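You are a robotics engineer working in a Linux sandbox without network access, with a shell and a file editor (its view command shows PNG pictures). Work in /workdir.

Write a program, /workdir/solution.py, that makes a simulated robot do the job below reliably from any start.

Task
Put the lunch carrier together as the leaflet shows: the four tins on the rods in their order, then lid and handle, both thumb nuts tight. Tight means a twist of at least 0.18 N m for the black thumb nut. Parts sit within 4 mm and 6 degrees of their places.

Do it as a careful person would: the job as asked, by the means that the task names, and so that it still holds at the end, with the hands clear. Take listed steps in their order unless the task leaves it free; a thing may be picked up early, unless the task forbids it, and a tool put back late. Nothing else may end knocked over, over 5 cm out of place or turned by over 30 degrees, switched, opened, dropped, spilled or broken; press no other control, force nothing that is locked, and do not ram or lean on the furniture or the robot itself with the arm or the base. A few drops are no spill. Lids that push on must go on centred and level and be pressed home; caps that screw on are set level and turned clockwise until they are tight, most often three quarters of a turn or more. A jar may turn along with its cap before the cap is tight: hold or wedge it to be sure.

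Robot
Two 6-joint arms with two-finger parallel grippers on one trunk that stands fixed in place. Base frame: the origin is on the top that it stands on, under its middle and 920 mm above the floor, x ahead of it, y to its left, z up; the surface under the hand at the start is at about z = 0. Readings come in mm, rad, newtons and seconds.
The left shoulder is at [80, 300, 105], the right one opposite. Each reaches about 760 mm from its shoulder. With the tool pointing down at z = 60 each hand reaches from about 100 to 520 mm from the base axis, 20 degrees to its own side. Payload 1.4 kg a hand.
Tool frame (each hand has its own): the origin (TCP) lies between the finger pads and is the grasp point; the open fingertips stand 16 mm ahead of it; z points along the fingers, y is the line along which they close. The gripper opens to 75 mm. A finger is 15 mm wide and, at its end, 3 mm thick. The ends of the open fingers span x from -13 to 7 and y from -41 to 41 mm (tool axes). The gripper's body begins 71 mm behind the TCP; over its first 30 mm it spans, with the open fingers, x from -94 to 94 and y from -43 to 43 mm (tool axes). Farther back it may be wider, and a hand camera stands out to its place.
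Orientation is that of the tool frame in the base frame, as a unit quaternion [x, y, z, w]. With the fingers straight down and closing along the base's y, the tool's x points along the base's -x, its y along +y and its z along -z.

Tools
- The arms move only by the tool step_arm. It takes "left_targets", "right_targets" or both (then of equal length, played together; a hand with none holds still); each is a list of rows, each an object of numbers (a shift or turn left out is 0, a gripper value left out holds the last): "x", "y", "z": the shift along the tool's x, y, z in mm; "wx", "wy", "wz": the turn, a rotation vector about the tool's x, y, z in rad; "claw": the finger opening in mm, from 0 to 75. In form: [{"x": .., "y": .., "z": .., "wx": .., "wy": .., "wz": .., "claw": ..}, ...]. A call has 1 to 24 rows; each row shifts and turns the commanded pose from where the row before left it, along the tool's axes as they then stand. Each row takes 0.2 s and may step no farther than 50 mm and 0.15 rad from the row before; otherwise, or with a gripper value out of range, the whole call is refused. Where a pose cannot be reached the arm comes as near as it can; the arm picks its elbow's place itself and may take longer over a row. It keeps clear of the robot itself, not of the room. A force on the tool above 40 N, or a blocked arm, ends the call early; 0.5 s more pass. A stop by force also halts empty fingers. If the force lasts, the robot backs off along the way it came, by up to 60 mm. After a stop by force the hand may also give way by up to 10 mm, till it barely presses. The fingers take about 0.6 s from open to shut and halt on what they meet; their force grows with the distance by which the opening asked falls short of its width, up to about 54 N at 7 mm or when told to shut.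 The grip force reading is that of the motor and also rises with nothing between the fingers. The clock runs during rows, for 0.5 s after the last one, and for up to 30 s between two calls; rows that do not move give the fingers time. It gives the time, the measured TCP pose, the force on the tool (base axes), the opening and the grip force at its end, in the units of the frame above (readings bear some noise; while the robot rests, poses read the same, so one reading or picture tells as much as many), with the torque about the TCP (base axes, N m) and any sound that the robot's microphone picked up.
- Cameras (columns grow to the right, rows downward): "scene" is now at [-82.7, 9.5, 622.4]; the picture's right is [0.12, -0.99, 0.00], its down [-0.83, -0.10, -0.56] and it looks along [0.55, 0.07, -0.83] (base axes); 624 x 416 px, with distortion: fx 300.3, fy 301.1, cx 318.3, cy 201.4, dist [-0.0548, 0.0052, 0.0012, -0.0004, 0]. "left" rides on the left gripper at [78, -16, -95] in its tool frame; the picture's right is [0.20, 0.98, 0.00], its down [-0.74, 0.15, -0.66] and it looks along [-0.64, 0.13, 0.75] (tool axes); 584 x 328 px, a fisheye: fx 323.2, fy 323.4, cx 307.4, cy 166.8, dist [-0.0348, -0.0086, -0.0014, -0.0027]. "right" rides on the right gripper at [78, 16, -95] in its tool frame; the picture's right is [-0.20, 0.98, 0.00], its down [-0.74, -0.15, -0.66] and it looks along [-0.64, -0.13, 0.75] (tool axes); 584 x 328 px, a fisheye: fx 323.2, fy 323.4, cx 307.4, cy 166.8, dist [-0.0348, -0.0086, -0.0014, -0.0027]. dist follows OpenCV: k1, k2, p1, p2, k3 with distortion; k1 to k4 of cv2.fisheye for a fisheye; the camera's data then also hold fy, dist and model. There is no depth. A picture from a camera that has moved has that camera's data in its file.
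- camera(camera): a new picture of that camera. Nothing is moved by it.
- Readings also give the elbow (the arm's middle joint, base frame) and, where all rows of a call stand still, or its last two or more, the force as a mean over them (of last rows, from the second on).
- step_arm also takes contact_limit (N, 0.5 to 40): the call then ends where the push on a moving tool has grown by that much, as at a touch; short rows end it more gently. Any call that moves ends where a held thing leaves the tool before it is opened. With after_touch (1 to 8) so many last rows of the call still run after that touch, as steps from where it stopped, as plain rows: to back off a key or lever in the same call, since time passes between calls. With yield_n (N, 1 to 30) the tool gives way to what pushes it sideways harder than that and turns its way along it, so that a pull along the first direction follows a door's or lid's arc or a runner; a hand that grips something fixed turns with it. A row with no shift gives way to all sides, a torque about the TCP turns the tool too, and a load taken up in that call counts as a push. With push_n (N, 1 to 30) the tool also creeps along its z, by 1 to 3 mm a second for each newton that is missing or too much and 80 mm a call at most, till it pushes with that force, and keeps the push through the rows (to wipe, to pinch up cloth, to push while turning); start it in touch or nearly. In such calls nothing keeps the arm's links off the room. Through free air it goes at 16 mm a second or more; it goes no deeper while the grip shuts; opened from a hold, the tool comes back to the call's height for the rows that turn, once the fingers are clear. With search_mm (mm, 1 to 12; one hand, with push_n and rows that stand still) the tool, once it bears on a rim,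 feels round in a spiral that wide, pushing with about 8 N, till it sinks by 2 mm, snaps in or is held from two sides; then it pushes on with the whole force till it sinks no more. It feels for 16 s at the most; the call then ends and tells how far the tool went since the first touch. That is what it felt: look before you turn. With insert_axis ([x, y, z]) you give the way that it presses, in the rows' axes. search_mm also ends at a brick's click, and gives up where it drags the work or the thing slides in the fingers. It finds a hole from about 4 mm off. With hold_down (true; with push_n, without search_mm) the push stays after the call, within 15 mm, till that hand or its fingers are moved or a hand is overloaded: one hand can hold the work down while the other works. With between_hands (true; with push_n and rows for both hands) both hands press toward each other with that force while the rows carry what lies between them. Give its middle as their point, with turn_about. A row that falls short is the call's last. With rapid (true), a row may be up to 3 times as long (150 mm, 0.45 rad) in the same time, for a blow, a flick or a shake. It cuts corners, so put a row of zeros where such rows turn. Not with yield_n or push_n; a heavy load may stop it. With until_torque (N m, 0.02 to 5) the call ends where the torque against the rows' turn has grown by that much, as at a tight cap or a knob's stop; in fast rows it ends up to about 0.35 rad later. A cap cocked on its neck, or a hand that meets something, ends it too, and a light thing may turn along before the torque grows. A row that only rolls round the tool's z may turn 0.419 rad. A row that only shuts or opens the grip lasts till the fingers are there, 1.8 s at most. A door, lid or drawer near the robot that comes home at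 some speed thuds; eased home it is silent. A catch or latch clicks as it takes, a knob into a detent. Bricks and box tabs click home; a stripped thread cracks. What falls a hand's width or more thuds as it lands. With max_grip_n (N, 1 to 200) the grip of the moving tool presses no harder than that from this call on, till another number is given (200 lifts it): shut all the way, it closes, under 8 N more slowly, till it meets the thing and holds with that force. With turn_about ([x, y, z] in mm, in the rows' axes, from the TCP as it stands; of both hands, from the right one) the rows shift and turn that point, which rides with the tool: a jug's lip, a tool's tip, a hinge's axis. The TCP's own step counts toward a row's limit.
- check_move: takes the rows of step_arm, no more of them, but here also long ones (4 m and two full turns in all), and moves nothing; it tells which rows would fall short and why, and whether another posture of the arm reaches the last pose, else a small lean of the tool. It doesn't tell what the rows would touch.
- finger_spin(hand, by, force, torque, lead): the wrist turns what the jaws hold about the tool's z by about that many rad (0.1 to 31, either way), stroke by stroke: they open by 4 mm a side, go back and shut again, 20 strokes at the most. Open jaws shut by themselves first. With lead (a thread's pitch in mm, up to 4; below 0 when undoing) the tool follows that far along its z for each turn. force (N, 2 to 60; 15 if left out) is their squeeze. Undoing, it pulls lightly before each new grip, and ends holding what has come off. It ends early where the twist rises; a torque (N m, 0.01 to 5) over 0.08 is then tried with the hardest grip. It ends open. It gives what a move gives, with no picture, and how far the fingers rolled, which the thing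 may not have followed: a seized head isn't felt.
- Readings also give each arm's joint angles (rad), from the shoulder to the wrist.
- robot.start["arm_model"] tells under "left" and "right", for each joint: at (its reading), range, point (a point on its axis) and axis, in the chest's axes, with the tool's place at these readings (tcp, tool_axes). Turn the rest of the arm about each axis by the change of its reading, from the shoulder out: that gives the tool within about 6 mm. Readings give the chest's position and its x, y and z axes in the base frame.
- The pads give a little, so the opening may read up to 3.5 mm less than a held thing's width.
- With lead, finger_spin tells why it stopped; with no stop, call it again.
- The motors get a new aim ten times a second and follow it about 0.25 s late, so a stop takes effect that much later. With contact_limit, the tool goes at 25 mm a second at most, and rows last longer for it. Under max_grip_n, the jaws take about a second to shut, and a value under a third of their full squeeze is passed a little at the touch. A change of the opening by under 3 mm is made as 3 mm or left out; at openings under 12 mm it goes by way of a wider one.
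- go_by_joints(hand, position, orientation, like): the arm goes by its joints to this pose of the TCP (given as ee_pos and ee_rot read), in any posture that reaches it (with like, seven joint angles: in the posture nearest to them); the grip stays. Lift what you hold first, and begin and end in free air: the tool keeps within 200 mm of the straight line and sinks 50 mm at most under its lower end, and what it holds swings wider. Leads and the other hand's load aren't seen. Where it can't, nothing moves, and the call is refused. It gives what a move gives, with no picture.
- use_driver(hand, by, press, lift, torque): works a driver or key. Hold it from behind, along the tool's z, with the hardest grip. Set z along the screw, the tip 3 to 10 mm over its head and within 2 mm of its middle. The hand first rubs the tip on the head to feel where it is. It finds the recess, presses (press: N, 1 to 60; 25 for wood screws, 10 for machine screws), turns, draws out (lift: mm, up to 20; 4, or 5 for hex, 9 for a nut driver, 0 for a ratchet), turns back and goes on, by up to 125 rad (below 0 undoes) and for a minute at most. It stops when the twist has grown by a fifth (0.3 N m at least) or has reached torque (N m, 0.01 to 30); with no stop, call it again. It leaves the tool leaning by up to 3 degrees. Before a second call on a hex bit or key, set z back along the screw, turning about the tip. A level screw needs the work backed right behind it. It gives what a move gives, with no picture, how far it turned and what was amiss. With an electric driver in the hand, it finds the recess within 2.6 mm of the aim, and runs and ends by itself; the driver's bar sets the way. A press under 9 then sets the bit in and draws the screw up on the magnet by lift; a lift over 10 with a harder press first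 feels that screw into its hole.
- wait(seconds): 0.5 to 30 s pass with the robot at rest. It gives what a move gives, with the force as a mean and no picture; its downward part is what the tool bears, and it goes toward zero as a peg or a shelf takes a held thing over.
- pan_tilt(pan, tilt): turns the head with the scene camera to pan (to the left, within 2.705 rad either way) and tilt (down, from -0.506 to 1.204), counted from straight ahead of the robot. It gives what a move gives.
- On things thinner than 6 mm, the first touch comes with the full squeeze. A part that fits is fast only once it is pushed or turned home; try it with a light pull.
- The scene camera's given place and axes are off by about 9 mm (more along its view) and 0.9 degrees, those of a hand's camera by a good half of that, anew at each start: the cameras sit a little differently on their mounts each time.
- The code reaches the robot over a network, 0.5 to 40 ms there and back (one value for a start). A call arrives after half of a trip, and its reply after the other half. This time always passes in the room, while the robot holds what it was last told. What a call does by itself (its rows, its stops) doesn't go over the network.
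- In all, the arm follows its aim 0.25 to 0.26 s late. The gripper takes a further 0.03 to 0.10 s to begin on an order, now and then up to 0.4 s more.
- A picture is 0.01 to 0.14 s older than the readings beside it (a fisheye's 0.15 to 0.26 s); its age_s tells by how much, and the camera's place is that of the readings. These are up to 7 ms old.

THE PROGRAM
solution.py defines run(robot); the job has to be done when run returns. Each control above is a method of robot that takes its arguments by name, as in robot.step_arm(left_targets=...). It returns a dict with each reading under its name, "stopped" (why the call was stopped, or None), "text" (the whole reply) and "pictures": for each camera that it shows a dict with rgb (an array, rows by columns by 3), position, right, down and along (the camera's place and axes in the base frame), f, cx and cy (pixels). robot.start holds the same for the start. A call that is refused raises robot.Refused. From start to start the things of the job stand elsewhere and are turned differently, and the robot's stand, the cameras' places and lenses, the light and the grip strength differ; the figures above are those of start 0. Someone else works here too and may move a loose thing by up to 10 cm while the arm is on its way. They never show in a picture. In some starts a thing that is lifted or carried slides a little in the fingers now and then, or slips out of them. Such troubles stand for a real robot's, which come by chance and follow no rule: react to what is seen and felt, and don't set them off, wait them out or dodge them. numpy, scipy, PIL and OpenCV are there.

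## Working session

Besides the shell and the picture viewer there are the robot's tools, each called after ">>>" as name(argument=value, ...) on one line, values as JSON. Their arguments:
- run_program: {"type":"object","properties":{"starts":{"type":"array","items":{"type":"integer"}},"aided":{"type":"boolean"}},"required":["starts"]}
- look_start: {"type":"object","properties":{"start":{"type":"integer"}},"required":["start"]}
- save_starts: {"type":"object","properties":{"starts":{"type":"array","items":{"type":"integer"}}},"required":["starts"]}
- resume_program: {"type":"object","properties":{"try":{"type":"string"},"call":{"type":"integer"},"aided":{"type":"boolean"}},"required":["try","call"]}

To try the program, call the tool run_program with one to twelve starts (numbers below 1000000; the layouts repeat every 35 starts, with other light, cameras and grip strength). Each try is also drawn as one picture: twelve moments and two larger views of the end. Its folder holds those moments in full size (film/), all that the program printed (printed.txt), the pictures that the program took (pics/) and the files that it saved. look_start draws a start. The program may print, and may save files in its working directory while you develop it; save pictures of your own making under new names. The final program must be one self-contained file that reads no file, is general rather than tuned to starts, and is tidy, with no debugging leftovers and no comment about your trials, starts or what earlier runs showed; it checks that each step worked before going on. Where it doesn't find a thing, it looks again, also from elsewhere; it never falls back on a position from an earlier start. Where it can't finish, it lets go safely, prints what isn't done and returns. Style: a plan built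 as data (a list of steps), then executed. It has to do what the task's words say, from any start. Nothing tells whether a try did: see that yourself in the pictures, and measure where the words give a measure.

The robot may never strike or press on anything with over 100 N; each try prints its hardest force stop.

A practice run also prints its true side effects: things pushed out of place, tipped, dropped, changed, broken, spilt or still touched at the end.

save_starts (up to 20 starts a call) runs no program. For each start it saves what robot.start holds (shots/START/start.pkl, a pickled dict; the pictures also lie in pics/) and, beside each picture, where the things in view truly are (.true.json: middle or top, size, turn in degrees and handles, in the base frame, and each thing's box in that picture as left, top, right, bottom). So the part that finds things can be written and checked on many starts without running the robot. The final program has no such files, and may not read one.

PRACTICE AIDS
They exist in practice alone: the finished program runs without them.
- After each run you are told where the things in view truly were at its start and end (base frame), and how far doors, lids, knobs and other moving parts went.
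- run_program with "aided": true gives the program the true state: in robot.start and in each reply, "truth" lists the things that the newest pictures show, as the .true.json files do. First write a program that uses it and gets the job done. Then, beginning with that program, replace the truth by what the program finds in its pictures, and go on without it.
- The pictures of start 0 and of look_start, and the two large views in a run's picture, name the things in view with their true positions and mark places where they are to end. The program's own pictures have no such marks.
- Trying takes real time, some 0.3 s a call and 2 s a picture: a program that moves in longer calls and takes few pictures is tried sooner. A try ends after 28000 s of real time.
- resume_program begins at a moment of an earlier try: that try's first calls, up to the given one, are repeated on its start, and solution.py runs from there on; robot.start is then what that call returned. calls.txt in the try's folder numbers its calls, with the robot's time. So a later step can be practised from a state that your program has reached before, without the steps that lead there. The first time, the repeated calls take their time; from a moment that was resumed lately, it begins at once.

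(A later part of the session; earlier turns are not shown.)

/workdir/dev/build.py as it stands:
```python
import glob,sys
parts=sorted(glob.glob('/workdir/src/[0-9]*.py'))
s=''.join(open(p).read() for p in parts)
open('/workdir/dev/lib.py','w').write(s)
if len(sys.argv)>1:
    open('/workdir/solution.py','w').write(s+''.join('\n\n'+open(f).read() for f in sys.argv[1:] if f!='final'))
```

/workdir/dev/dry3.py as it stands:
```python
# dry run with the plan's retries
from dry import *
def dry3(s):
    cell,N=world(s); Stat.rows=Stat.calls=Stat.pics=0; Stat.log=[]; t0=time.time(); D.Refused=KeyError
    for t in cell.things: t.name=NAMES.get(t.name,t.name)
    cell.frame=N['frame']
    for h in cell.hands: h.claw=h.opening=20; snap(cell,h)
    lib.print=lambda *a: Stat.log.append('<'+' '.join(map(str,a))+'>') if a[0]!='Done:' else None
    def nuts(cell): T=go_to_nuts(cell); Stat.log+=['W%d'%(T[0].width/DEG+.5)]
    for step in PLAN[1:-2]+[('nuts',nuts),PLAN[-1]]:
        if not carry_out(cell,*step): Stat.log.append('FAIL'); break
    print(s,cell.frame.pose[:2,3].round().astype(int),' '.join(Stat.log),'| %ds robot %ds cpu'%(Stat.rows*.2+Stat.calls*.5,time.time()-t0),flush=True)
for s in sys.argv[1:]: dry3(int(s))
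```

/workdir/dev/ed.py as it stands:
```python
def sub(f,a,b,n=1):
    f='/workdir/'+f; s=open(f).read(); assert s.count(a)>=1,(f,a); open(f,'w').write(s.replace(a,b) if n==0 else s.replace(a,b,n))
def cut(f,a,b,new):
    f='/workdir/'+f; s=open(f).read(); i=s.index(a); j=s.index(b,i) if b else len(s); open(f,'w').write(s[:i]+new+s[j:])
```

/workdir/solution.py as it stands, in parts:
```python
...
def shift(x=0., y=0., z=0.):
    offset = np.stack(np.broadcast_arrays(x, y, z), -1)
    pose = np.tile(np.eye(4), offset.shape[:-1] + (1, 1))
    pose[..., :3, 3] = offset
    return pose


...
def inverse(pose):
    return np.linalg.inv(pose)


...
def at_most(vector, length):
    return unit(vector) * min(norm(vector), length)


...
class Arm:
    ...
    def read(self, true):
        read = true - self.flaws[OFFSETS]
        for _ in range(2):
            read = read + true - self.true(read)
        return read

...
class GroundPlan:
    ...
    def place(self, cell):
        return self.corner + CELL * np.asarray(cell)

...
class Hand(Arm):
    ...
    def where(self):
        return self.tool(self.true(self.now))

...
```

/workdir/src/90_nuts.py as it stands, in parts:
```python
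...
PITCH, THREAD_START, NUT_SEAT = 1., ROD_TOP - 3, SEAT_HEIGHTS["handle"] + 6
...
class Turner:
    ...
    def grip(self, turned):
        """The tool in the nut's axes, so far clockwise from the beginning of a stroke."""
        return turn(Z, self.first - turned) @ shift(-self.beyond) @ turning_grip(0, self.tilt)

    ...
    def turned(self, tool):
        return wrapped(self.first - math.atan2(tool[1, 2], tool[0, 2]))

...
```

```bash
cd /workdir; ls; wc -l src/*; cat src/90_nuts.py
```

```text
bak
dev
pics
runs
shots
solution.py
src
start0
   113 src/10_geom.py
   114 src/20_arm.py
   142 src/30_shot.py
   126 src/40_shapes.py
   188 src/50_fit.py
   178 src/60_find.py
   160 src/70_room.py
   192 src/80_cell.py
   189 src/82_look.py
   115 src/85_grips.py
   306 src/88_skills.py
   234 src/90_nuts.py
    83 src/95_plan.py
  2140 total


# ---------------------------------------------------------------- the thumb nuts

PITCH, THREAD_START, NUT_SEAT = 1., ROD_TOP - 3, SEAT_HEIGHTS["handle"] + 6
TIGHT, STILL_TIGHT, TOO_HARD = 0.3, 0.22, 0.5    # N m over what a hand reads while its nut runs free
LEFT, RIGHT = -1, 1


def nut_on(cell, side):
    """The nut that is on this rod, if any."""
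    place = on_rod(cell.frame.pose, side, THREAD_START)
    return next((part for part in cell.seats if part.shape is NUT and norm((part.pose - place)[:2, 3]) < ROD_X), None)


def note_nut_on_rod(cell, nut):
    side = min((LEFT, RIGHT), key=lambda side: norm((on_rod(cell.frame.pose, side, 0) - nut.pose)[:2, 3]))
    nut.pose = on_rod(cell.frame.pose, side, THREAD_START)
    cell.seats[nut] = inverse(cell.frame.pose) @ nut.pose


def stays_down(cell, hand, pull):
    """Lift the held thing by so many mm; if it doesn't follow, take the pull back and return True."""
    start = hand.where()
    cell.slide(hand, shift(z=pull) @ start, 3, still=2)
    check_hold(hand)
    if (hand.where() - start)[2, 3] > 0.46 * (hand.meant() - start)[2, 3] or (hand.meant() - start)[2, 3] < pull / 2:
        return False
    cell.slide(hand, shift(z=-1.5) @ hand.where(), GENTLE)
    return True


def catch_thread(cell, hand, side, places, first, width, aside):
    """One try at setting the held nut on its rod, so many mm aside, and turning it into the thread."""
    def at(gap, azimuth=first):
        return shift(*aside) @ on_rod(cell.frame.pose, side, ROD_TOP, azimuth) @ shift(z=gap) @ hand.grip

    cell.settle(hand, at(7), 1.2)
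    gauge(cell, hand, places)
    cell.settle(hand, at(3.5), 0.8, rounds=12)
    cell.ease_down(hand, at(-5.5), 2.7)
    cell.drive({hand: hand.solve(at(np.linspace(-5.5, -6.5, 12), first - np.linspace(0, width, 12)))}, 13, still=2)
    check_hold(hand)
    if stays_down(cell, hand, 8) or stays_down(cell, hand, 9):
        return True
    cell.drive({hand: hand.solve(at(12, first - np.linspace(width, 0, 12)))}, LADEN)
    return False


def start_nut(cell, side):
    """Start a nut on the left or right rod."""
    if nut_on(cell, side):
        return
    grips, place, goal_costs = GRIPS[NUT].poses, on_rod(cell.frame.pose, side, THREAD_START), {}
    nut = max((thing for thing in cell.things if thing.shape is NUT and thing not in cell.seats),
              key=lambda thing: thing.pose[1, 3])
    for hand in cell.hands:
        costs = grip_cost(cell, hand, nut, place @ turn(Z, AZIMUTHS), grips[:len(KNOB_TILTS)], 18)
        by_width = np.maximum.accumulate([np.roll(costs, k, 0) for k in range(10)]).min(1)[[2, 3, 4, 5, 9]]
        goal_costs[hand] = np.resize(np.minimum(by_width, by_width[0] + 1200).mean(0), len(grips))
    hand = fetch(cell, nut, goal_costs)
    hand.grip = turn(Z, -math.atan2(hand.grip[1, 2], hand.grip[0, 2])) @ hand.grip
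    costs = grip_cost(cell, hand, nut, place @ turn(Z, AZIMUTHS), hand.grip[None], 18)[:, 0]
    first, width = widest_window(costs < costs.min() + 500)
    if width < 9 * DEG:
        raise Trouble("no room to turn the %s" % nut.name)
    first, width = first - max(0, width - 45 * DEG) / 2, min(width, 45 * DEG)
    above = on_rod(cell.frame.pose, side, CLEAR_ABOVE + 3, first) @ hand.grip
    cell.travel(hand, hand.solve(above))
    check_hold(hand)
    cell.settle(hand, above, 2.5, rounds=4)
    places = stations(cell, cell.other(hand), [nut, cell.frame], place[:3, 3] + [0, 0, 9], 3)
    gauge(cell, hand, places)
    asides = [(0, 0)] + [(1.4 * math.cos(2.4 * k), 1.4 * math.sin(2.4 * k)) for k in range(9)]
    if not any(catch_thread(cell, hand, side, places, first, width, aside) for aside in asides):
        raise Trouble("the %s doesn't take the thread" % nut.name)
    note_nut_on_rod(cell, nut)
    let_go(cell, hand, check=False)


class Turner:
    """One hand at the nut on its side, with the lean and the range of azimuths in which it has the longest strokes."""

    def __init__(self, cell, hand, other=None):
        self.cell, self.hand, self.nut = cell, hand, nut_on(cell, hand.side)
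        self.place = self.home = shift(*self.nut.pose[:3, 3])    # the nut as this hand has it, now and at first
        self.beyond = 0.                                         # how far beyond its proper place in the fingers it lies
        self.drift = np.zeros(2)                                 # how far a stroke pushes it, unless aimed against that
        room = Room(hand, GRIPS[NUT].opening, [thing for thing in cell.things if thing is not self.nut],
                    other_arm=other and other.sweep())
        windows = []
        for tilt in np.arange(45, 86, 10) * DEG:
            heights = on_rod(cell.frame.pose, hand.side, THREAD_START) @ shift(z=[0, -5 * PITCH])
            fine = np.isfinite(room.cost(heights @ turning_grip(AZIMUTHS, tilt)[:, None], least=3))
            windows.append((*widest_window(fine), tilt))
        self.first, self.width, self.tilt = max(windows, key=lambda window: min(window[1], 110 * DEG) + 0.3 * window[2])

    def grip(self, turned):
        """The tool in the nut's axes, so far clockwise from the beginning of a stroke."""
        return turn(Z, self.first - turned) @ shift(-self.beyond) @ turning_grip(0, self.tilt)

    def sweep(self):
        tools = self.home @ self.grip(np.linspace(0, self.width, 4))
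        middles, radii = balls_of(self.hand, self.hand.solve(tools), GRIPS[NUT].opening)
        return middles.reshape(-1, 3), np.tile(radii, 4)

    def narrow(self, width):
        self.first, self.width = self.first - (self.width - width) / 2, width

    def turned(self, tool):
        return wrapped(self.first - math.atan2(tool[1, 2], tool[0, 2]))

    def turns_left(self):
        return (self.cell.seats[self.nut][2, 3] - NUT_SEAT) / PITCH

    def way(self, end, pull):
        """True angles for going on to this turn; the nut is drawn towards its home by up to so many mm."""
        middle = shift(*at_most((self.home - self.place)[:2, 3] - self.drift, pull)) @ self.place
        return self.hand.solve(middle @ self.grip(np.linspace(self.turned(self.hand.meant()), end, 12)))

    def approach(self):
        """Bring the open fingers around the nut, as near the middle of a stroke as the joints have room for."""
        carrier, shares = whole_carrier(self.cell), np.linspace(0.1, 0.9, 9)
        tools = self.place @ self.grip(shares * self.width)
        rooms = np.minimum(self.hand.room(self.hand.solve(tools @ shift(z=-STAND_OFF))) / DEG, 18)
        tool = tools[np.argmax(rooms - 5 * np.abs(shares - 0.5))]
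        approach(self.cell, self.hand, carrier, inverse(carrier.pose) @ tool, GRIPS[NUT].opening)
        self.place = self.home = shift(*(carrier.pose @ self.cell.seats[self.nut])[:3, 3])

    def look(self):
        """See where the nut lies between the open fingers."""
        carrier = whole_carrier(self.cell)
        if look_closely(self.cell, self.hand, carrier, []):
            seen = shift(*(carrier.pose @ self.cell.seats[self.nut])[:2, 3], self.place[2, 3])
            self.place = seen if norm(seen - self.place).max() < 8 else self.place
        proper = self.hand.where() @ inverse(turning_grip(0, self.tilt))
        self.beyond = dot((self.place - proper)[:2, 3], unit(proper[:2, 0]))

    def follow(self, turned):
        """The shut fingers have turned the nut by so much: it is where they are, and lower on its rod."""
        tool, lower = self.hand.where(), shift(z=-PITCH * turned / (2 * math.pi))
        self.place = lower @ shift(*(tool @ inverse(self.grip(self.turned(tool))))[:2, 3], self.place[2, 3])
        self.cell.seats[self.nut] = lower @ self.cell.seats[self.nut]

    def twist(self):
        """How hard the nut resists: the torque about its axis, less what was read while it surely ran free."""
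        lever = self.grip(self.turned(self.hand.where()))[:3, 3] / 1000
        self.hand.twists.append((self.hand.torque + np.cross(lever, self.hand.force))[2])
        return self.hand.twists[-1] - np.clip(np.median(self.hand.twists[:10]), 0.08, 0.25)


def go_to_nuts(cell):
    """Bring the open fingers of each hand around its nut, ready for strokes of the same length."""
    cramped, roomy = sorted((Turner(cell, hand) for hand in cell.hands), key=lambda turner: turner.width)
    cramped.narrow(min(cramped.width - 5 * DEG, 100 * DEG))
    turners = [cramped, Turner(cell, roomy.hand, cramped)]
    width = min(turner.width for turner in turners)
    if width < 9 * DEG:
        raise Trouble("no room to turn the nuts")
    for hand in cell.hands:
        park(cell, hand)
    for turner in turners:
        turner.narrow(width)
        turner.approach()
    follow_nuts(cell, turners)
    return turners


def swing(cell, turners, end, pace, pull=0.):
    stopped = cell.drive({turner.hand: turner.way(end, pull) for turner in turners}, pace, still=2)
    if stopped:
        raise Trouble("turning the nuts: " + stopped)


def follow_nuts(cell, turners):
    """The carrier stands where its nuts are."""
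    left, right = (turner.place[:2, 3] for turner in sorted(turners, key=lambda turner: turner.hand.side))
    cell.stand_frame([*(left + right) / 2, cell.frame.pose[2, 3]], math.atan2(*(left - right)[::-1]))


def regrip(cell, turners):
    """With open fingers back to the beginning of a stroke, and shut them on the nuts."""
    if max(norm((turner.place - turner.home)[:2, 3]) for turner in turners) > 13:
        clear_hands(cell)
        turners[:] = go_to_nuts(cell)
    for turner in turners:
        turner.beyond = 0.
    swing(cell, turners, 0, 26)
    for turner in turners:
        turner.hand.learn(0.3)
        turner.look()
    cell.set_claw(cell.hands, 0, max_grip_n=FULL_GRIP)
    low, high = GRIPS[NUT].width
    if not all(low < hand.opening < high for hand in cell.hands):
        raise Trouble("a hand has missed its nut")
    for turner in turners:
        turner.follow(0)
        turner.drift = at_most(turner.drift + 0.35 * (turner.place - turner.home)[:2, 3], 9)


def stroke(cell, turners, hands, limit, longest=math.pi):
    """Grip both nuts, and turn those in these hands till they resist; returns the hands whose nuts have not."""
    regrip(cell, turners)
    going = {turner: [] for turner in turners if turner.hand in hands}
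    starts = [turner.turned(turner.hand.where()) for turner in turners]
    width = min(turners[0].width, longest)
    careful = any(turner.turns_left() < 0.8 or max(turner.hand.twists[-2:], default=0) > 0.3 for turner in going)
    count = max(4, round(width / (10 * DEG))) if careful else math.ceil(width / (55 * DEG))
    for end in np.linspace(0, width, 1 + count)[1:]:
        swing(cell, list(going), end, 10 if careful else 20, 13)
        for turner, twists in list(going.items()):
            twists.append(turner.twist())
            if twists[-1] > TOO_HARD or np.median(([0, 0] + twists)[-3:]) > limit:
                del going[turner]
                ease(cell, turner.hand)
        if not going:
            break
    for turner, start in zip(turners, starts):
        turner.follow(turner.turned(turner.hand.where()) - start)
    follow_nuts(cell, turners)
    cell.set_claw(cell.hands, GRIPS[NUT].opening)
    return [turner.hand for turner in going]


def tighten_nuts(cell):
    """Run both nuts down side by side till they are tight, and try them again with a fresh grip."""
    turners, loose = go_to_nuts(cell), cell.hands
    for _ in range(4):
        while loose and min(turner.turns_left() for turner in turners) > -3:
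            loose = stroke(cell, turners, loose, TIGHT)
        loose = stroke(cell, turners, cell.hands, STILL_TIGHT, 40 * DEG)
        if not loose:
            return
    raise Trouble("the nuts don't get tight")
```

```bash
cd /workdir; grep -n "def ease" -A14 src/88_skills.py src/80_cell.py | head -60; grep -n "def at_most" -A5 src/10_geom.py; cat src/95_plan.py
```

```text
src/88_skills.py:69:def ease(cell, hand):
src/88_skills.py-70-    """Take the strain off the arm: aim for where it is."""
src/88_skills.py-71-    hand.held, hand.wanted, hand.heading = None, hand.now, np.zeros(6)
src/88_skills.py-72-    cell.slide(hand, hand.where(), GENTLE, still=0)
src/88_skills.py-73-
src/88_skills.py-74-
src/88_skills.py-75-def let_go(cell, hand, check=True):
src/88_skills.py-76-    """Open the fingers, draw back along them, and see that the thing has stayed."""
src/88_skills.py-77-    thing, shots = hand.held, []
src/88_skills.py-78-    ease(cell, hand)
src/88_skills.py-79-    cell.set_claw([hand], GRIPS[thing.shape].opening)
src/88_skills.py-80-    thing.pose, start = levelled(thing.pose), hand.meant()
src/88_skills.py-81-    for back in (STAND_OFF / 2, STAND_OFF):
src/88_skills.py-82-        cell.slide(hand, start @ shift(z=-back), 8, still=2)
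src/88_skills.py-83-        hand.learn(0.7)
--
src/80_cell.py:153:    def ease_down(self, hand, goal, slack, pace=3.):
src/80_cell.py-154-        """Lower the held thing, with a wiggle if it stays higher than the slack allows."""
src/80_cell.py-155-        stopped = self.slide(hand, goal, pace)
src/80_cell.py-156-        return stopped if stopped or hand.miss(goal)[:, 2].max() < slack else self.wiggle(hand)
src/80_cell.py-157-
src/80_cell.py-158-    def settle(self, hand, goal, within, rounds=10):
src/80_cell.py-159-        """Come to rest at a pose in free air; returns whether that worked."""
src/80_cell.py-160-        for _ in range(rounds):
src/80_cell.py-161-            if self.slide(hand, goal, GENTLE) or hand.pressed():
src/80_cell.py-162-                return False
src/80_cell.py-163-            if norm(hand.miss(goal) * [1, 1, 0.5]).max() < within:
src/80_cell.py-164-                return True
src/80_cell.py-165-            hand.learn(0.7)
src/80_cell.py-166-            behind = hand.wanted - hand.now
src/80_cell.py-167-            hand.heading = np.where(np.abs(behind) > 0.15 * DEG, np.sign(behind), hand.heading)
100:def at_most(vector, length):
101-    return unit(vector) * min(norm(vector), length)
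102-
103-
104-def dot(a, b):
105-    return np.sum(a * b, -1)


# ---------------------------------------------------------------- the job

def draw_back(cell, hand):
    """Take an empty hand out from whatever may stand around its fingers."""
    if hand.where()[2, 3] > 290:
        return
    ease(cell, hand)
    cell.set_claw([hand], max(hand.claw, hand.opening + 14))
    for back in (STAND_OFF, STAND_OFF / 2):
        goal = hand.meant() @ shift(z=-back)
        if np.isfinite(cell.room(hand).cost(goal[None], least=0)):
            cell.slide(hand, goal, 8)
            return


def put_back(cell, hand):
    """Leave the held thing where it is if something holds it there, or else at a free place nearby."""
    thing, hand.wanted = hand.held, hand.now
    if thing.shape is NUT and over_rods(cell, thing) and stays_down(cell, hand, 9):
        note_nut_on_rod(cell, thing)
    if thing is cell.frame or thing in cell.seats or not lift(cell, hand):
        return let_go(cell, hand, check=False)
    places = free_places(cell, thing)
    costs = grip_cost(cell, hand, thing, places, hand.grip[None])[:, 0] + 2 * norm((places - thing.pose)[:, :2, 3])
    if not np.isfinite(costs).any():
        raise Trouble("no place to put the %s down" % thing.name)
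    put_aside(cell, hand, places[costs.argmin()])


def clear_hands(cell):
    """Empty both hands and take them out of the way."""
    for hand in sorted(cell.hands, key=lambda hand: hand.held is not None):
        try:
            if hand.held:
                put_back(cell, hand)
        except Trouble as trouble:
            print("While putting back:", trouble)
            if hand.held:
                raise
        draw_back(cell, hand)
        park(cell, hand)


def regroup(cell):
    """After a step has failed: free the hands, and find out how things stand."""
    if cell.last_grip:
        cell.failed_grips.append(cell.last_grip)
    clear_hands(cell)
    if cell.frame:
        look_again(cell)


PLAN = ([("find the parts", survey), ("stand the frame within reach of both hands", set_up_frame)]
        + [("put the %s on the rods" % name, put_on_rods, name) for name in SEAT_HEIGHTS]
        + [("start the left nut", start_nut, LEFT), ("start the right nut", start_nut, RIGHT)]
        + [("tighten both nuts", tighten_nuts), ("take the hands clear", clear_hands)])
TRIES = 6


def carry_out(cell, what, skill, *details):
    """Do one step of the plan, with a few tries; returns whether it worked."""
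    for attempt in range(TRIES):
        try:
            if attempt:
                regroup(cell)
            cell.last_grip = None
            skill(cell, *details)
            print("Done:", what)
            return True
        except (Trouble, ValueError, cell.robot.Refused) as trouble:
            print("Could not %s: %s" % (what, trouble))
    return False


def run(robot):
    cell = Cell(robot)
    for number, step in enumerate(PLAN):
        if not carry_out(cell, *step):
            carry_out(cell, "let go and take the hands clear", clear_hands)
            print("Not done:", "; ".join(what for what, *_ in PLAN[number:]))
            return
```

```bash
cd /workdir; export OMP_NUM_THREADS=1; PYTHONPATH=dev python3 - <<'E'
from ed import *
f='src/90_nuts.py'
sub(f,'''        self.drift = np.zeros(2)                                 # how far a stroke pushes it, unless aimed against that
''','''        self.drift = np.zeros(2)                                 # how far a stroke pushes it, unless aimed against that
        self.pull = np.zeros(2)                                  # how far aside of it the hand is aimed
''',1)
sub(f,'''        middle = shift(*at_most((self.home - self.place)[:2, 3] - self.drift, pull)) @ self.place
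''','''        self.pull = at_most((self.home - self.place)[:2, 3] - self.drift, pull)
        middle = shift(*self.pull) @ self.place
''',1)
sub(f,'''        """The shut fingers have turned the nut by so much: it is where they are, and lower on its rod."""
        tool, lower = self.hand.where(), shift(z=-PITCH * turned / (2 * math.pi))
        self.place = lower @ shift(*(tool @ inverse(self.grip(self.turned(tool))))[:2, 3], self.place[2, 3])
''','''        """The shut fingers have turned the nut by so much: it is lower, and where they are but for the arm's give."""
        tool, lower = self.hand.where(), shift(z=-PITCH * turned / (2 * math.pi))
        middle = (tool @ inverse(self.grip(self.turned(tool))))[:2, 3] - 0.3 * self.pull
        self.place = lower @ shift(*middle, self.place[2, 3])
''',1)
sub(f,'''                del going[turner]
''','''                del going[turner]
                turner.pull = np.zeros(2)
''',1)
E
python3 dev/build.py; time python3 dev/dry3.py 20 2>&1 | tail -15; python3 dev/build.py final; cp solution.py bak/sol_032.py; cp -r src bak/src_032; wc -l solution.py; python3 -c "import ast;ast.parse(open('solution.py').read())"; grep -n "open(\|pickle\|truth" solution.py
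```

```text
20 [321 213] fr:r fr:l bl:l aside bl:l [m17 9s put_on_rods] wh:l aside wh:l re:l gr:l li:r aside li:l ha:l nu:l w40 nu:r w45 W60 | 896s robot 88s cpu
2144 solution.py
real	1m28.531s
user	1m25.378s
sys	0m2.679s
```

>>> run_program(starts=[323,335,352,389,401,433,448,486,511,549])

```text
start 323: the simulator could not run this start; take another

start 335: the program ran to its end; ended at 2883 s after 1384 calls; force stops 0; side effects: none; picture: runs/032_start335/film.png
truly, at the start (base frame, mm): lunch carrier frame middle [285.0, 223.0, 111.0], turned 166.0 degrees; blue bean tin middle [409.0, 602.0, 30.0], turned -93.0 degrees; white rice tin middle [210.0, -127.0, 30.0], turned -90.0 degrees; red stew tin middle [194.0, 620.0, 30.0], turned -97.0 degrees; green salad tin middle [290.0, 481.0, 30.0], turned -95.0 degrees; lunch carrier lid middle [390.0, -119.0, 20.0], turned -85.0 degrees; carrying handle middle [368.0, 45.0, 36.0], turned 2.0 degrees; black thumb nut middle [228.0, 52.0, 13.0], turned 92.0 degrees; black thumb nut middle [180.0, -8.0, 13.0], turned 92.0 degrees; carrier parts tray middle [308.0, -63.0, 7.0], turned -88.0 degrees; leaflet middle [685.0, -81.0, 133.0], turned -96.0 degrees; food tin tray middle [296.0, 546.0, 7.0], turned -95.0 degrees; red tape gun middle [244.0, -701.0, 29.0], turned 10.0 degrees
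truly, at the end (base frame, mm): lunch carrier frame middle [313.0, 222.0, 111.0], turned -92.0 degrees; blue bean tin middle [313.0, 221.0, 32.0], turned -92.0 degrees; white rice tin middle [313.0, 220.0, 79.0], turned -92.0 degrees; red stew tin middle [314.0, 221.0, 126.0], turned 88.0 degrees; green salad tin middle [314.0, 221.0, 173.0], turned 88.0 degrees; lunch carrier lid middle [314.0, 223.0, 209.0], turned -91.0 degrees; carrying handle middle [315.0, 221.0, 239.0], turned -92.0 degrees; black thumb nut middle [316.0, 301.0, 222.0], turned -34.0 degrees; black thumb nut middle [311.0, 142.0, 222.0], turned -120.0 degrees; food tin tray middle [294.0, 546.0, 7.0], turned -95.0 degrees; red tape gun middle [244.0, -701.0, 29.0], turned 10.0 degrees
truly, parts that move: brown carton left wall turns from 90 (shut) to 0 (open) degrees: 2 at the start, 2 to 2 on the way, 2 at the end; brown carton left top flap turns from 90 (shut) to 0 (open) degrees: 0 at the start, 0 to 0 on the way, 0 at the end; brown carton left bottom flap turns from 90 (shut) to 0 (open) degrees: 0 at the start, 0 to 0 on the way, 0 at the end; brown carton front top flap turns from 90 (shut) to 0 (open) degrees: 0 at the start, 0 to 0 on the way, 0 at the end
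Done: find the parts
Done: stand the frame within reach of both hands
Could not put the blue tin on the rods: the blue tin is not where it was
Done: put the blue tin on the rods
Done: put the white tin on the rods
Done: put the red tin on the rods
Done: put the green tin on the rods
Done: put the lid on the rods
Done: put the handle on the rods
Done: start the left nut
Done: start the right nut
Done: tighten both nuts
Done: take the hands clear

start 352: the program ran to its end; ended at 2454 s after 1133 calls; force stops 0; side effects: none; picture: runs/032_start352/film.png
truly, at the start (base frame, mm): lunch carrier frame middle [397.0, 87.0, 111.0], turned -90.0 degrees; blue bean tin middle [445.0, 516.0, 30.0], turned -75.0 degrees; white rice tin middle [247.0, -270.0, 30.0], turned -101.0 degrees; red stew tin middle [235.0, 465.0, 30.0], turned -78.0 degrees; green salad tin middle [371.0, 364.0, 30.0], turned -76.0 degrees; lunch carrier lid middle [425.0, -296.0, 20.0], turned -95.0 degrees; carrying handle middle [434.0, -131.0, 36.0], turned -8.0 degrees; black thumb nut middle [297.0, -97.0, 13.0], turned 82.0 degrees; black thumb nut middle [239.0, -148.0, 13.0], turned 82.0 degrees; carrier parts tray middle [354.0, -225.0, 7.0], turned -98.0 degrees; food tin tray middle [355.0, 428.0, 7.0], turned -76.0 degrees; leaflet middle [710.0, -154.0, 133.0], turned -90.0 degrees
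truly, at the end (base frame, mm): lunch carrier frame middle [368.0, 116.0, 111.0], turned -108.0 degrees; blue bean tin middle [369.0, 116.0, 32.0], turned -108.0 degrees; white rice tin middle [368.0, 116.0, 79.0], turned -107.0 degrees; red stew tin middle [368.0, 116.0, 126.0], turned -107.0 degrees; green salad tin middle [367.0, 116.0, 173.0], turned -108.0 degrees; lunch carrier lid middle [367.0, 116.0, 209.0], turned 72.0 degrees; carrying handle middle [368.0, 115.0, 239.0], turned 72.0 degrees; black thumb nut middle [393.0, 192.0, 223.0], turned 44.0 degrees; black thumb nut middle [344.0, 40.0, 222.0], turned -170.0 degrees; food tin tray middle [355.0, 428.0, 7.0], turned -76.0 degrees; carrier parts tray middle [354.0, -225.0, 7.0], turned -98.0 degrees
Done: find the parts
Done: stand the frame within reach of both hands
Done: put the blue tin on the rods
Could not put the white tin on the rods: the white tin is not where it was
Done: put the white tin on the rods
Done: put the red tin on the rods
Done: put the green tin on the rods
Done: put the lid on the rods
Done: put the handle on the rods
Done: start the left nut
Done: start the right nut
Could not tighten both nuts: the carrier is not where it was
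Done: tighten both nuts
Done: take the hands clear

start 389: the program ran to its end; ended at 1995 s after 961 calls; force stops 0; side effects: none; picture: runs/032_start389/film.png
truly, at the start (base frame, mm): lunch carrier frame middle [422.0, 159.0, 111.0], turned -3.0 degrees; blue bean tin middle [498.0, 534.0, 30.0], turned -77.0 degrees; white rice tin middle [221.0, -191.0, 30.0], turned -103.0 degrees; red stew tin middle [286.0, 490.0, 30.0], turned -80.0 degrees; green salad tin middle [418.0, 385.0, 30.0], turned -78.0 degrees; lunch carrier lid middle [398.0, -223.0, 20.0], turned -97.0 degrees; carrying handle middle [412.0, -58.0, 36.0], turned -10.0 degrees; black thumb nut middle [277.0, -20.0, 13.0], turned 80.0 degrees; black thumb nut middle [217.0, -68.0, 13.0], turned 80.0 degrees; food tin tray middle [405.0, 448.0, 7.0], turned -78.0 degrees; carrier parts tray middle [330.0, -150.0, 7.0], turned -100.0 degrees; leaflet middle [673.0, -239.0, 133.0], turned -90.0 degrees
truly, at the end (base frame, mm): lunch carrier frame middle [322.0, 128.0, 111.0], turned -60.0 degrees; blue bean tin middle [322.0, 128.0, 32.0], turned -59.0 degrees; white rice tin middle [323.0, 127.0, 79.0], turned -60.0 degrees; red stew tin middle [322.0, 127.0, 126.0], turned 121.0 degrees; green salad tin middle [322.0, 127.0, 173.0], turned -60.0 degrees; lunch carrier lid middle [322.0, 128.0, 209.0], turned -60.0 degrees; carrying handle middle [323.0, 129.0, 239.0], turned 120.0 degrees; black thumb nut middle [282.0, 197.0, 222.0], turned 1.0 degrees; black thumb nut middle [362.0, 58.0, 222.0], turned -20.0 degrees; food tin tray middle [405.0, 448.0, 7.0], turned -78.0 degrees; red tape gun middle [294.0, -801.0, 29.0], turned 10.0 degrees
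Done: find the parts
Done: stand the frame within reach of both hands
Done: put the blue tin on the rods
Done: put the white tin on the rods
Done: put the red tin on the rods
Done: put the green tin on the rods
Done: put the lid on the rods
Done: put the handle on the rods
Done: start the left nut
Done: start the right nut
Done: tighten both nuts
Done: take the hands clear

start 401: the program ran to its end; ended at 3467 s after 1457 calls; force stops 0; side effects: none; picture: runs/032_start401/film.png
truly, at the start (base frame, mm): lunch carrier frame middle [403.0, 74.0, 111.0], turned -83.0 degrees; blue bean tin middle [497.0, 512.0, 30.0], turned -72.0 degrees; white rice tin middle [254.0, -279.0, 30.0], turned -101.0 degrees; red stew tin middle [290.0, 450.0, 30.0], turned -75.0 degrees; green salad tin middle [431.0, 356.0, 30.0], turned -73.0 degrees; lunch carrier lid middle [433.0, -306.0, 20.0], turned -96.0 degrees; carrying handle middle [442.0, -141.0, 36.0], turned -9.0 degrees; black thumb nut middle [306.0, -107.0, 13.0], turned 81.0 degrees; black thumb nut middle [248.0, -157.0, 13.0], turned 81.0 degrees; carrier parts tray middle [362.0, -235.0, 7.0], turned -99.0 degrees; food tin tray middle [412.0, 419.0, 7.0], turned -73.0 degrees; leaflet middle [690.0, -140.0, 133.0], turned -88.0 degrees
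truly, at the end (base frame, mm): lunch carrier frame middle [403.0, 74.0, 111.0], turned -83.0 degrees; blue bean tin middle [404.0, 73.0, 32.0], turned -83.0 degrees; white rice tin middle [404.0, 73.0, 79.0], turned -83.0 degrees; red stew tin middle [404.0, 74.0, 126.0], turned -83.0 degrees; green salad tin middle [403.0, 73.0, 173.0], turned -84.0 degrees; lunch carrier lid middle [403.0, 73.0, 210.0], turned 97.0 degrees; carrying handle middle [462.0, -65.0, 21.0], turned -9.0 degrees; black thumb nut middle [306.0, -107.0, 13.0], turned 81.0 degrees; black thumb nut middle [248.0, -157.0, 13.0], turned 81.0 degrees; food tin tray middle [412.0, 419.0, 7.0], turned -73.0 degrees; carrier parts tray middle [362.0, -235.0, 7.0], turned -99.0 degrees
truly, parts that move: brown carton left top flap turns from 90 (shut) to 0 (open) degrees: 0 at the start, 0 to 0 on the way, 0 at the end
Done: find the parts
Done: stand the frame within reach of both hands
Done: put the blue tin on the rods
Done: put the white tin on the rods
Done: put the red tin on the rods
Could not put the green tin on the rods: the green tin is not where it was
Done: put the green tin on the rods
Done: put the lid on the rods
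Could not put the handle on the rods: the right arm stopped on its way: stopped in row 9 (right hand): the held thing left the tool; the commanded pose is now the measured one
While putting back: the fingers don't hold the handle
Not seen: handle
Not seen: handle
Not seen: handle
Could not put the handle on the rods: the handle is not where it was
Not seen: handle
Not seen: handle
Not seen: handle
Could not put the handle on the rods: the handle is not where it was
Not seen: handle
Not seen: handle
Not seen: handle
Could not put the handle on the rods: the handle is not where it was
Not seen: handle
Not seen: handle
Not seen: handle
Could not put the handle on the rods: the handle is not where it was
Not seen: handle
Not seen: handle
Not seen: handle
Could not put the handle on the rods: the handle is not where it was
Done: let go and take the hands clear
Not done: put the handle on the rods; start the left nut; start the right nut; tighten both nuts; take the hands clear

start 433: the program ran to its end; ended at 2080 s after 1010 calls; force stops 0; side effects: none; picture: runs/032_start433/film.png
truly, at the start (base frame, mm): lunch carrier frame middle [412.0, 109.0, 111.0], turned -6.0 degrees; blue bean tin middle [482.0, 510.0, 30.0], turned -72.0 degrees; white rice tin middle [264.0, -275.0, 30.0], turned -103.0 degrees; red stew tin middle [275.0, 448.0, 30.0], turned -76.0 degrees; green salad tin middle [416.0, 355.0, 30.0], turned -74.0 degrees; lunch carrier lid middle [442.0, -305.0, 20.0], turned -97.0 degrees; carrying handle middle [455.0, -140.0, 36.0], turned -10.0 degrees; black thumb nut middle [320.0, -103.0, 13.0], turned 80.0 degrees; black thumb nut middle [260.0, -152.0, 13.0], turned 80.0 degrees; carrier parts tray middle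 [373.0, -233.0, 7.0], turned -100.0 degrees; food tin tray middle [397.0, 417.0, 7.0], turned -73.0 degrees; leaflet middle [698.0, -251.0, 133.0], turned -88.0 degrees
truly, at the end (base frame, mm): lunch carrier frame middle [316.0, 83.0, 111.0], turned -60.0 degrees; blue bean tin middle [316.0, 84.0, 32.0], turned -60.0 degrees; white rice tin middle [316.0, 83.0, 79.0], turned -60.0 degrees; red stew tin middle [316.0, 82.0, 126.0], turned 120.0 degrees; green salad tin middle [316.0, 83.0, 173.0], turned -60.0 degrees; lunch carrier lid middle [317.0, 84.0, 209.0], turned -60.0 degrees; carrying handle middle [317.0, 85.0, 239.0], turned -60.0 degrees; black thumb nut middle [276.0, 153.0, 222.0], turned -8.0 degrees; black thumb nut middle [355.0, 14.0, 222.0], turned 12.0 degrees; food tin tray middle [397.0, 417.0, 7.0], turned -73.0 degrees; carrier parts tray middle [373.0, -233.0, 7.0], turned -100.0 degrees
Done: find the parts
Done: stand the frame within reach of both hands
Done: put the blue tin on the rods
Done: put the white tin on the rods
Done: put the red tin on the rods
Done: put the green tin on the rods
Done: put the lid on the rods
Done: put the handle on the rods
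Done: start the left nut
Done: start the right nut
Done: tighten both nuts
Done: take the hands clear

start 448: the program ran to its end; ended at 1994 s after 936 calls; force stops 0; side effects: none; picture: runs/032_start448/film.png
truly, at the start (base frame, mm): lunch carrier frame middle [401.0, 122.0, 111.0], turned -13.0 degrees; blue bean tin middle [452.0, 467.0, 30.0], turned -102.0 degrees; white rice tin middle [268.0, -226.0, 30.0], turned -105.0 degrees; red stew tin middle [242.0, 516.0, 30.0], turned -105.0 degrees; green salad tin middle [318.0, 364.0, 30.0], turned -103.0 degrees; lunch carrier lid middle [444.0, -265.0, 20.0], turned -99.0 degrees; carrying handle middle [465.0, -100.0, 36.0], turned -12.0 degrees; black thumb nut middle [331.0, -58.0, 13.0], turned 78.0 degrees; black thumb nut middle [270.0, -103.0, 13.0], turned 78.0 degrees; carrier parts tray middle [379.0, -189.0, 7.0], turned -102.0 degrees; food tin tray middle [332.0, 428.0, 7.0], turned -103.0 degrees; leaflet middle [745.0, -130.0, 133.0], turned -86.0 degrees
truly, at the end (base frame, mm): lunch carrier frame middle [319.0, 107.0, 111.0], turned -61.0 degrees; blue bean tin middle [320.0, 107.0, 32.0], turned 119.0 degrees; white rice tin middle [320.0, 107.0, 79.0], turned -61.0 degrees; red stew tin middle [321.0, 107.0, 126.0], turned 119.0 degrees; green salad tin middle [321.0, 108.0, 173.0], turned 119.0 degrees; lunch carrier lid middle [320.0, 108.0, 209.0], turned -61.0 degrees; carrying handle middle [320.0, 109.0, 239.0], turned -61.0 degrees; black thumb nut middle [280.0, 177.0, 222.0], turned -58.0 degrees; black thumb nut middle [358.0, 38.0, 222.0], turned -52.0 degrees; food tin tray middle [332.0, 428.0, 7.0], turned -103.0 degrees
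Done: find the parts
Done: stand the frame within reach of both hands
Done: put the blue tin on the rods
Done: put the white tin on the rods
Done: put the red tin on the rods
Done: put the green tin on the rods
Done: put the lid on the rods
Done: put the handle on the rods
Done: start the left nut
Done: start the right nut
Done: tighten both nuts
Done: take the hands clear

start 486: the program ran to its end; ended at 2232 s after 1051 calls; force stops 0; side effects: none; picture: runs/032_start486/film.png
truly, at the start (base frame, mm): lunch carrier frame middle [403.0, 148.0, 111.0], turned 91.0 degrees; blue bean tin middle [469.0, 514.0, 30.0], turned -97.0 degrees; white rice tin middle [257.0, -252.0, 30.0], turned -89.0 degrees; red stew tin middle [256.0, 546.0, 30.0], turned -101.0 degrees; green salad tin middle [343.0, 402.0, 30.0], turned -99.0 degrees; lunch carrier lid middle [437.0, -239.0, 20.0], turned -83.0 degrees; carrying handle middle [409.0, -75.0, 36.0], turned 4.0 degrees; black thumb nut middle [269.0, -73.0, 13.0], turned 94.0 degrees; black thumb nut middle [223.0, -134.0, 13.0], turned 94.0 degrees; carrier parts tray middle [352.0, -185.0, 7.0], turned -86.0 degrees; food tin tray middle [352.0, 466.0, 7.0], turned -99.0 degrees; leaflet middle [686.0, -85.0, 133.0], turned -92.0 degrees
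truly, at the end (base frame, mm): lunch carrier frame middle [395.0, 154.0, 111.0], turned 87.0 degrees; blue bean tin middle [396.0, 154.0, 32.0], turned -92.0 degrees; white rice tin middle [396.0, 153.0, 79.0], turned 87.0 degrees; red stew tin middle [395.0, 154.0, 126.0], turned 87.0 degrees; green salad tin middle [394.0, 154.0, 173.0], turned -93.0 degrees; lunch carrier lid middle [395.0, 155.0, 209.0], turned 87.0 degrees; carrying handle middle [396.0, 154.0, 239.0], turned -93.0 degrees; black thumb nut middle [400.0, 234.0, 222.0], turned -12.0 degrees; black thumb nut middle [391.0, 74.0, 222.0], turned -89.0 degrees; food tin tray middle [352.0, 466.0, 7.0], turned -99.0 degrees; red tape gun middle [294.0, -801.0, 29.0], turned 10.0 degrees
Done: find the parts
Done: stand the frame within reach of both hands
Done: put the blue tin on the rods
Done: put the white tin on the rods
Done: put the red tin on the rods
Done: put the green tin on the rods
Could not put the lid on the rods: the lid is not where it was
Done: put the lid on the rods
Done: put the handle on the rods
Done: start the left nut
Done: start the right nut
Done: tighten both nuts
Done: take the hands clear

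start 511: the program ran to its end; ended at 2121 s after 1015 calls; force stops 0; side effects: none; picture: runs/032_start511/film.png
truly, at the start (base frame, mm): lunch carrier frame middle [437.0, 118.0, 111.0], turned -4.0 degrees; blue bean tin middle [428.0, 513.0, 30.0], turned -74.0 degrees; white rice tin middle [243.0, -286.0, 30.0], turned -99.0 degrees; red stew tin middle [218.0, 460.0, 30.0], turned -78.0 degrees; green salad tin middle [355.0, 360.0, 30.0], turned -76.0 degrees; lunch carrier lid middle [422.0, -307.0, 20.0], turned -94.0 degrees; carrying handle middle [426.0, -141.0, 36.0], turned -7.0 degrees; black thumb nut middle [288.0, -112.0, 13.0], turned 83.0 degrees; black thumb nut middle [232.0, -164.0, 13.0], turned 83.0 degrees; carrier parts tray middle [349.0, -238.0, 7.0], turned -97.0 degrees; food tin tray middle [339.0, 423.0, 7.0], turned -76.0 degrees; leaflet middle [728.0, -189.0, 133.0], turned -93.0 degrees
truly, at the end (base frame, mm): lunch carrier frame middle [362.0, 46.0, 111.0], turned -90.0 degrees; blue bean tin middle [362.0, 45.0, 32.0], turned -90.0 degrees; white rice tin middle [362.0, 46.0, 79.0], turned -90.0 degrees; red stew tin middle [361.0, 45.0, 126.0], turned -89.0 degrees; green salad tin middle [361.0, 46.0, 173.0], turned -89.0 degrees; lunch carrier lid middle [362.0, 46.0, 209.0], turned -89.0 degrees; carrying handle middle [363.0, 47.0, 239.0], turned 90.0 degrees; black thumb nut middle [361.0, 126.0, 222.0], turned 1.0 degrees; black thumb nut middle [362.0, -34.0, 222.0], turned -150.0 degrees; food tin tray middle [339.0, 423.0, 7.0], turned -76.0 degrees; carrier parts tray middle [349.0, -238.0, 7.0], turned -97.0 degrees
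Done: find the parts
Done: stand the frame within reach of both hands
Done: put the blue tin on the rods
Done: put the white tin on the rods
Done: put the red tin on the rods
Done: put the green tin on the rods
Done: put the lid on the rods
Done: put the handle on the rods
Done: start the left nut
Done: start the right nut
Done: tighten both nuts
Done: take the hands clear

start 549: the program ran to its end; ended at 2106 s after 1005 calls; force stops 0; side effects: none; picture: runs/032_start549/film.png
truly, at the start (base frame, mm): lunch carrier frame middle [432.0, 107.0, 111.0], turned -88.0 degrees; blue bean tin middle [534.0, 469.0, 30.0], turned -87.0 degrees; white rice tin middle [247.0, -265.0, 30.0], turned -87.0 degrees; red stew tin middle [318.0, 464.0, 30.0], turned -91.0 degrees; green salad tin middle [429.0, 336.0, 30.0], turned -89.0 degrees; lunch carrier lid middle [426.0, -248.0, 20.0], turned -81.0 degrees; carrying handle middle [396.0, -85.0, 36.0], turned 6.0 degrees; black thumb nut middle [255.0, -85.0, 13.0], turned 96.0 degrees; black thumb nut middle [211.0, -148.0, 13.0], turned 96.0 degrees; food tin tray middle [428.0, 401.0, 7.0], turned -89.0 degrees; carrier parts tray middle [341.0, -196.0, 7.0], turned -84.0 degrees; leaflet middle [705.0, -236.0, 133.0], turned -97.0 degrees
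truly, at the end (base frame, mm): lunch carrier frame middle [430.0, 111.0, 111.0], turned -88.0 degrees; blue bean tin middle [431.0, 110.0, 32.0], turned -88.0 degrees; white rice tin middle [430.0, 110.0, 79.0], turned -88.0 degrees; red stew tin middle [431.0, 110.0, 126.0], turned -88.0 degrees; green salad tin middle [430.0, 111.0, 173.0], turned -88.0 degrees; lunch carrier lid middle [430.0, 112.0, 209.0], turned -88.0 degrees; carrying handle middle [431.0, 111.0, 239.0], turned 92.0 degrees; black thumb nut middle [428.0, 191.0, 222.0], turned 59.0 degrees; black thumb nut middle [432.0, 31.0, 222.0], turned -113.0 degrees; food tin tray middle [428.0, 401.0, 7.0], turned -89.0 degrees; carrier parts tray middle [341.0, -196.0, 7.0], turned -84.0 degrees
Done: find the parts
Done: stand the frame within reach of both hands
Done: put the blue tin on the rods
Done: put the white tin on the rods
Done: put the red tin on the rods
Done: put the green tin on the rods
Done: put the lid on the rods
Done: put the handle on the rods
Done: start the left nut
Could not start the right nut: the first nut is not where it was
Done: start the right nut
Done: tighten both nuts
Done: take the hands clear
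```

```bash
cd /workdir; ls runs/032_start401 runs/032_start401/film; ls runs/032_start401/pics | wc -l; grep -n "left the tool" -B12 -A12 runs/032_start401/calls.txt | cut -c1-220
```

```text
runs/032_start401:
calls.txt
film
film.png
pics
printed.txt
solution.py

runs/032_start401/film:
00_0s.png
01_59s.png
02_183s.png
03_287s.png
04_558s.png
05_860s.png
06_1193s.png
07_1489s.png
08_2051s.png
09_2525s.png
10_3266s.png
11_3467s.png
1150
```

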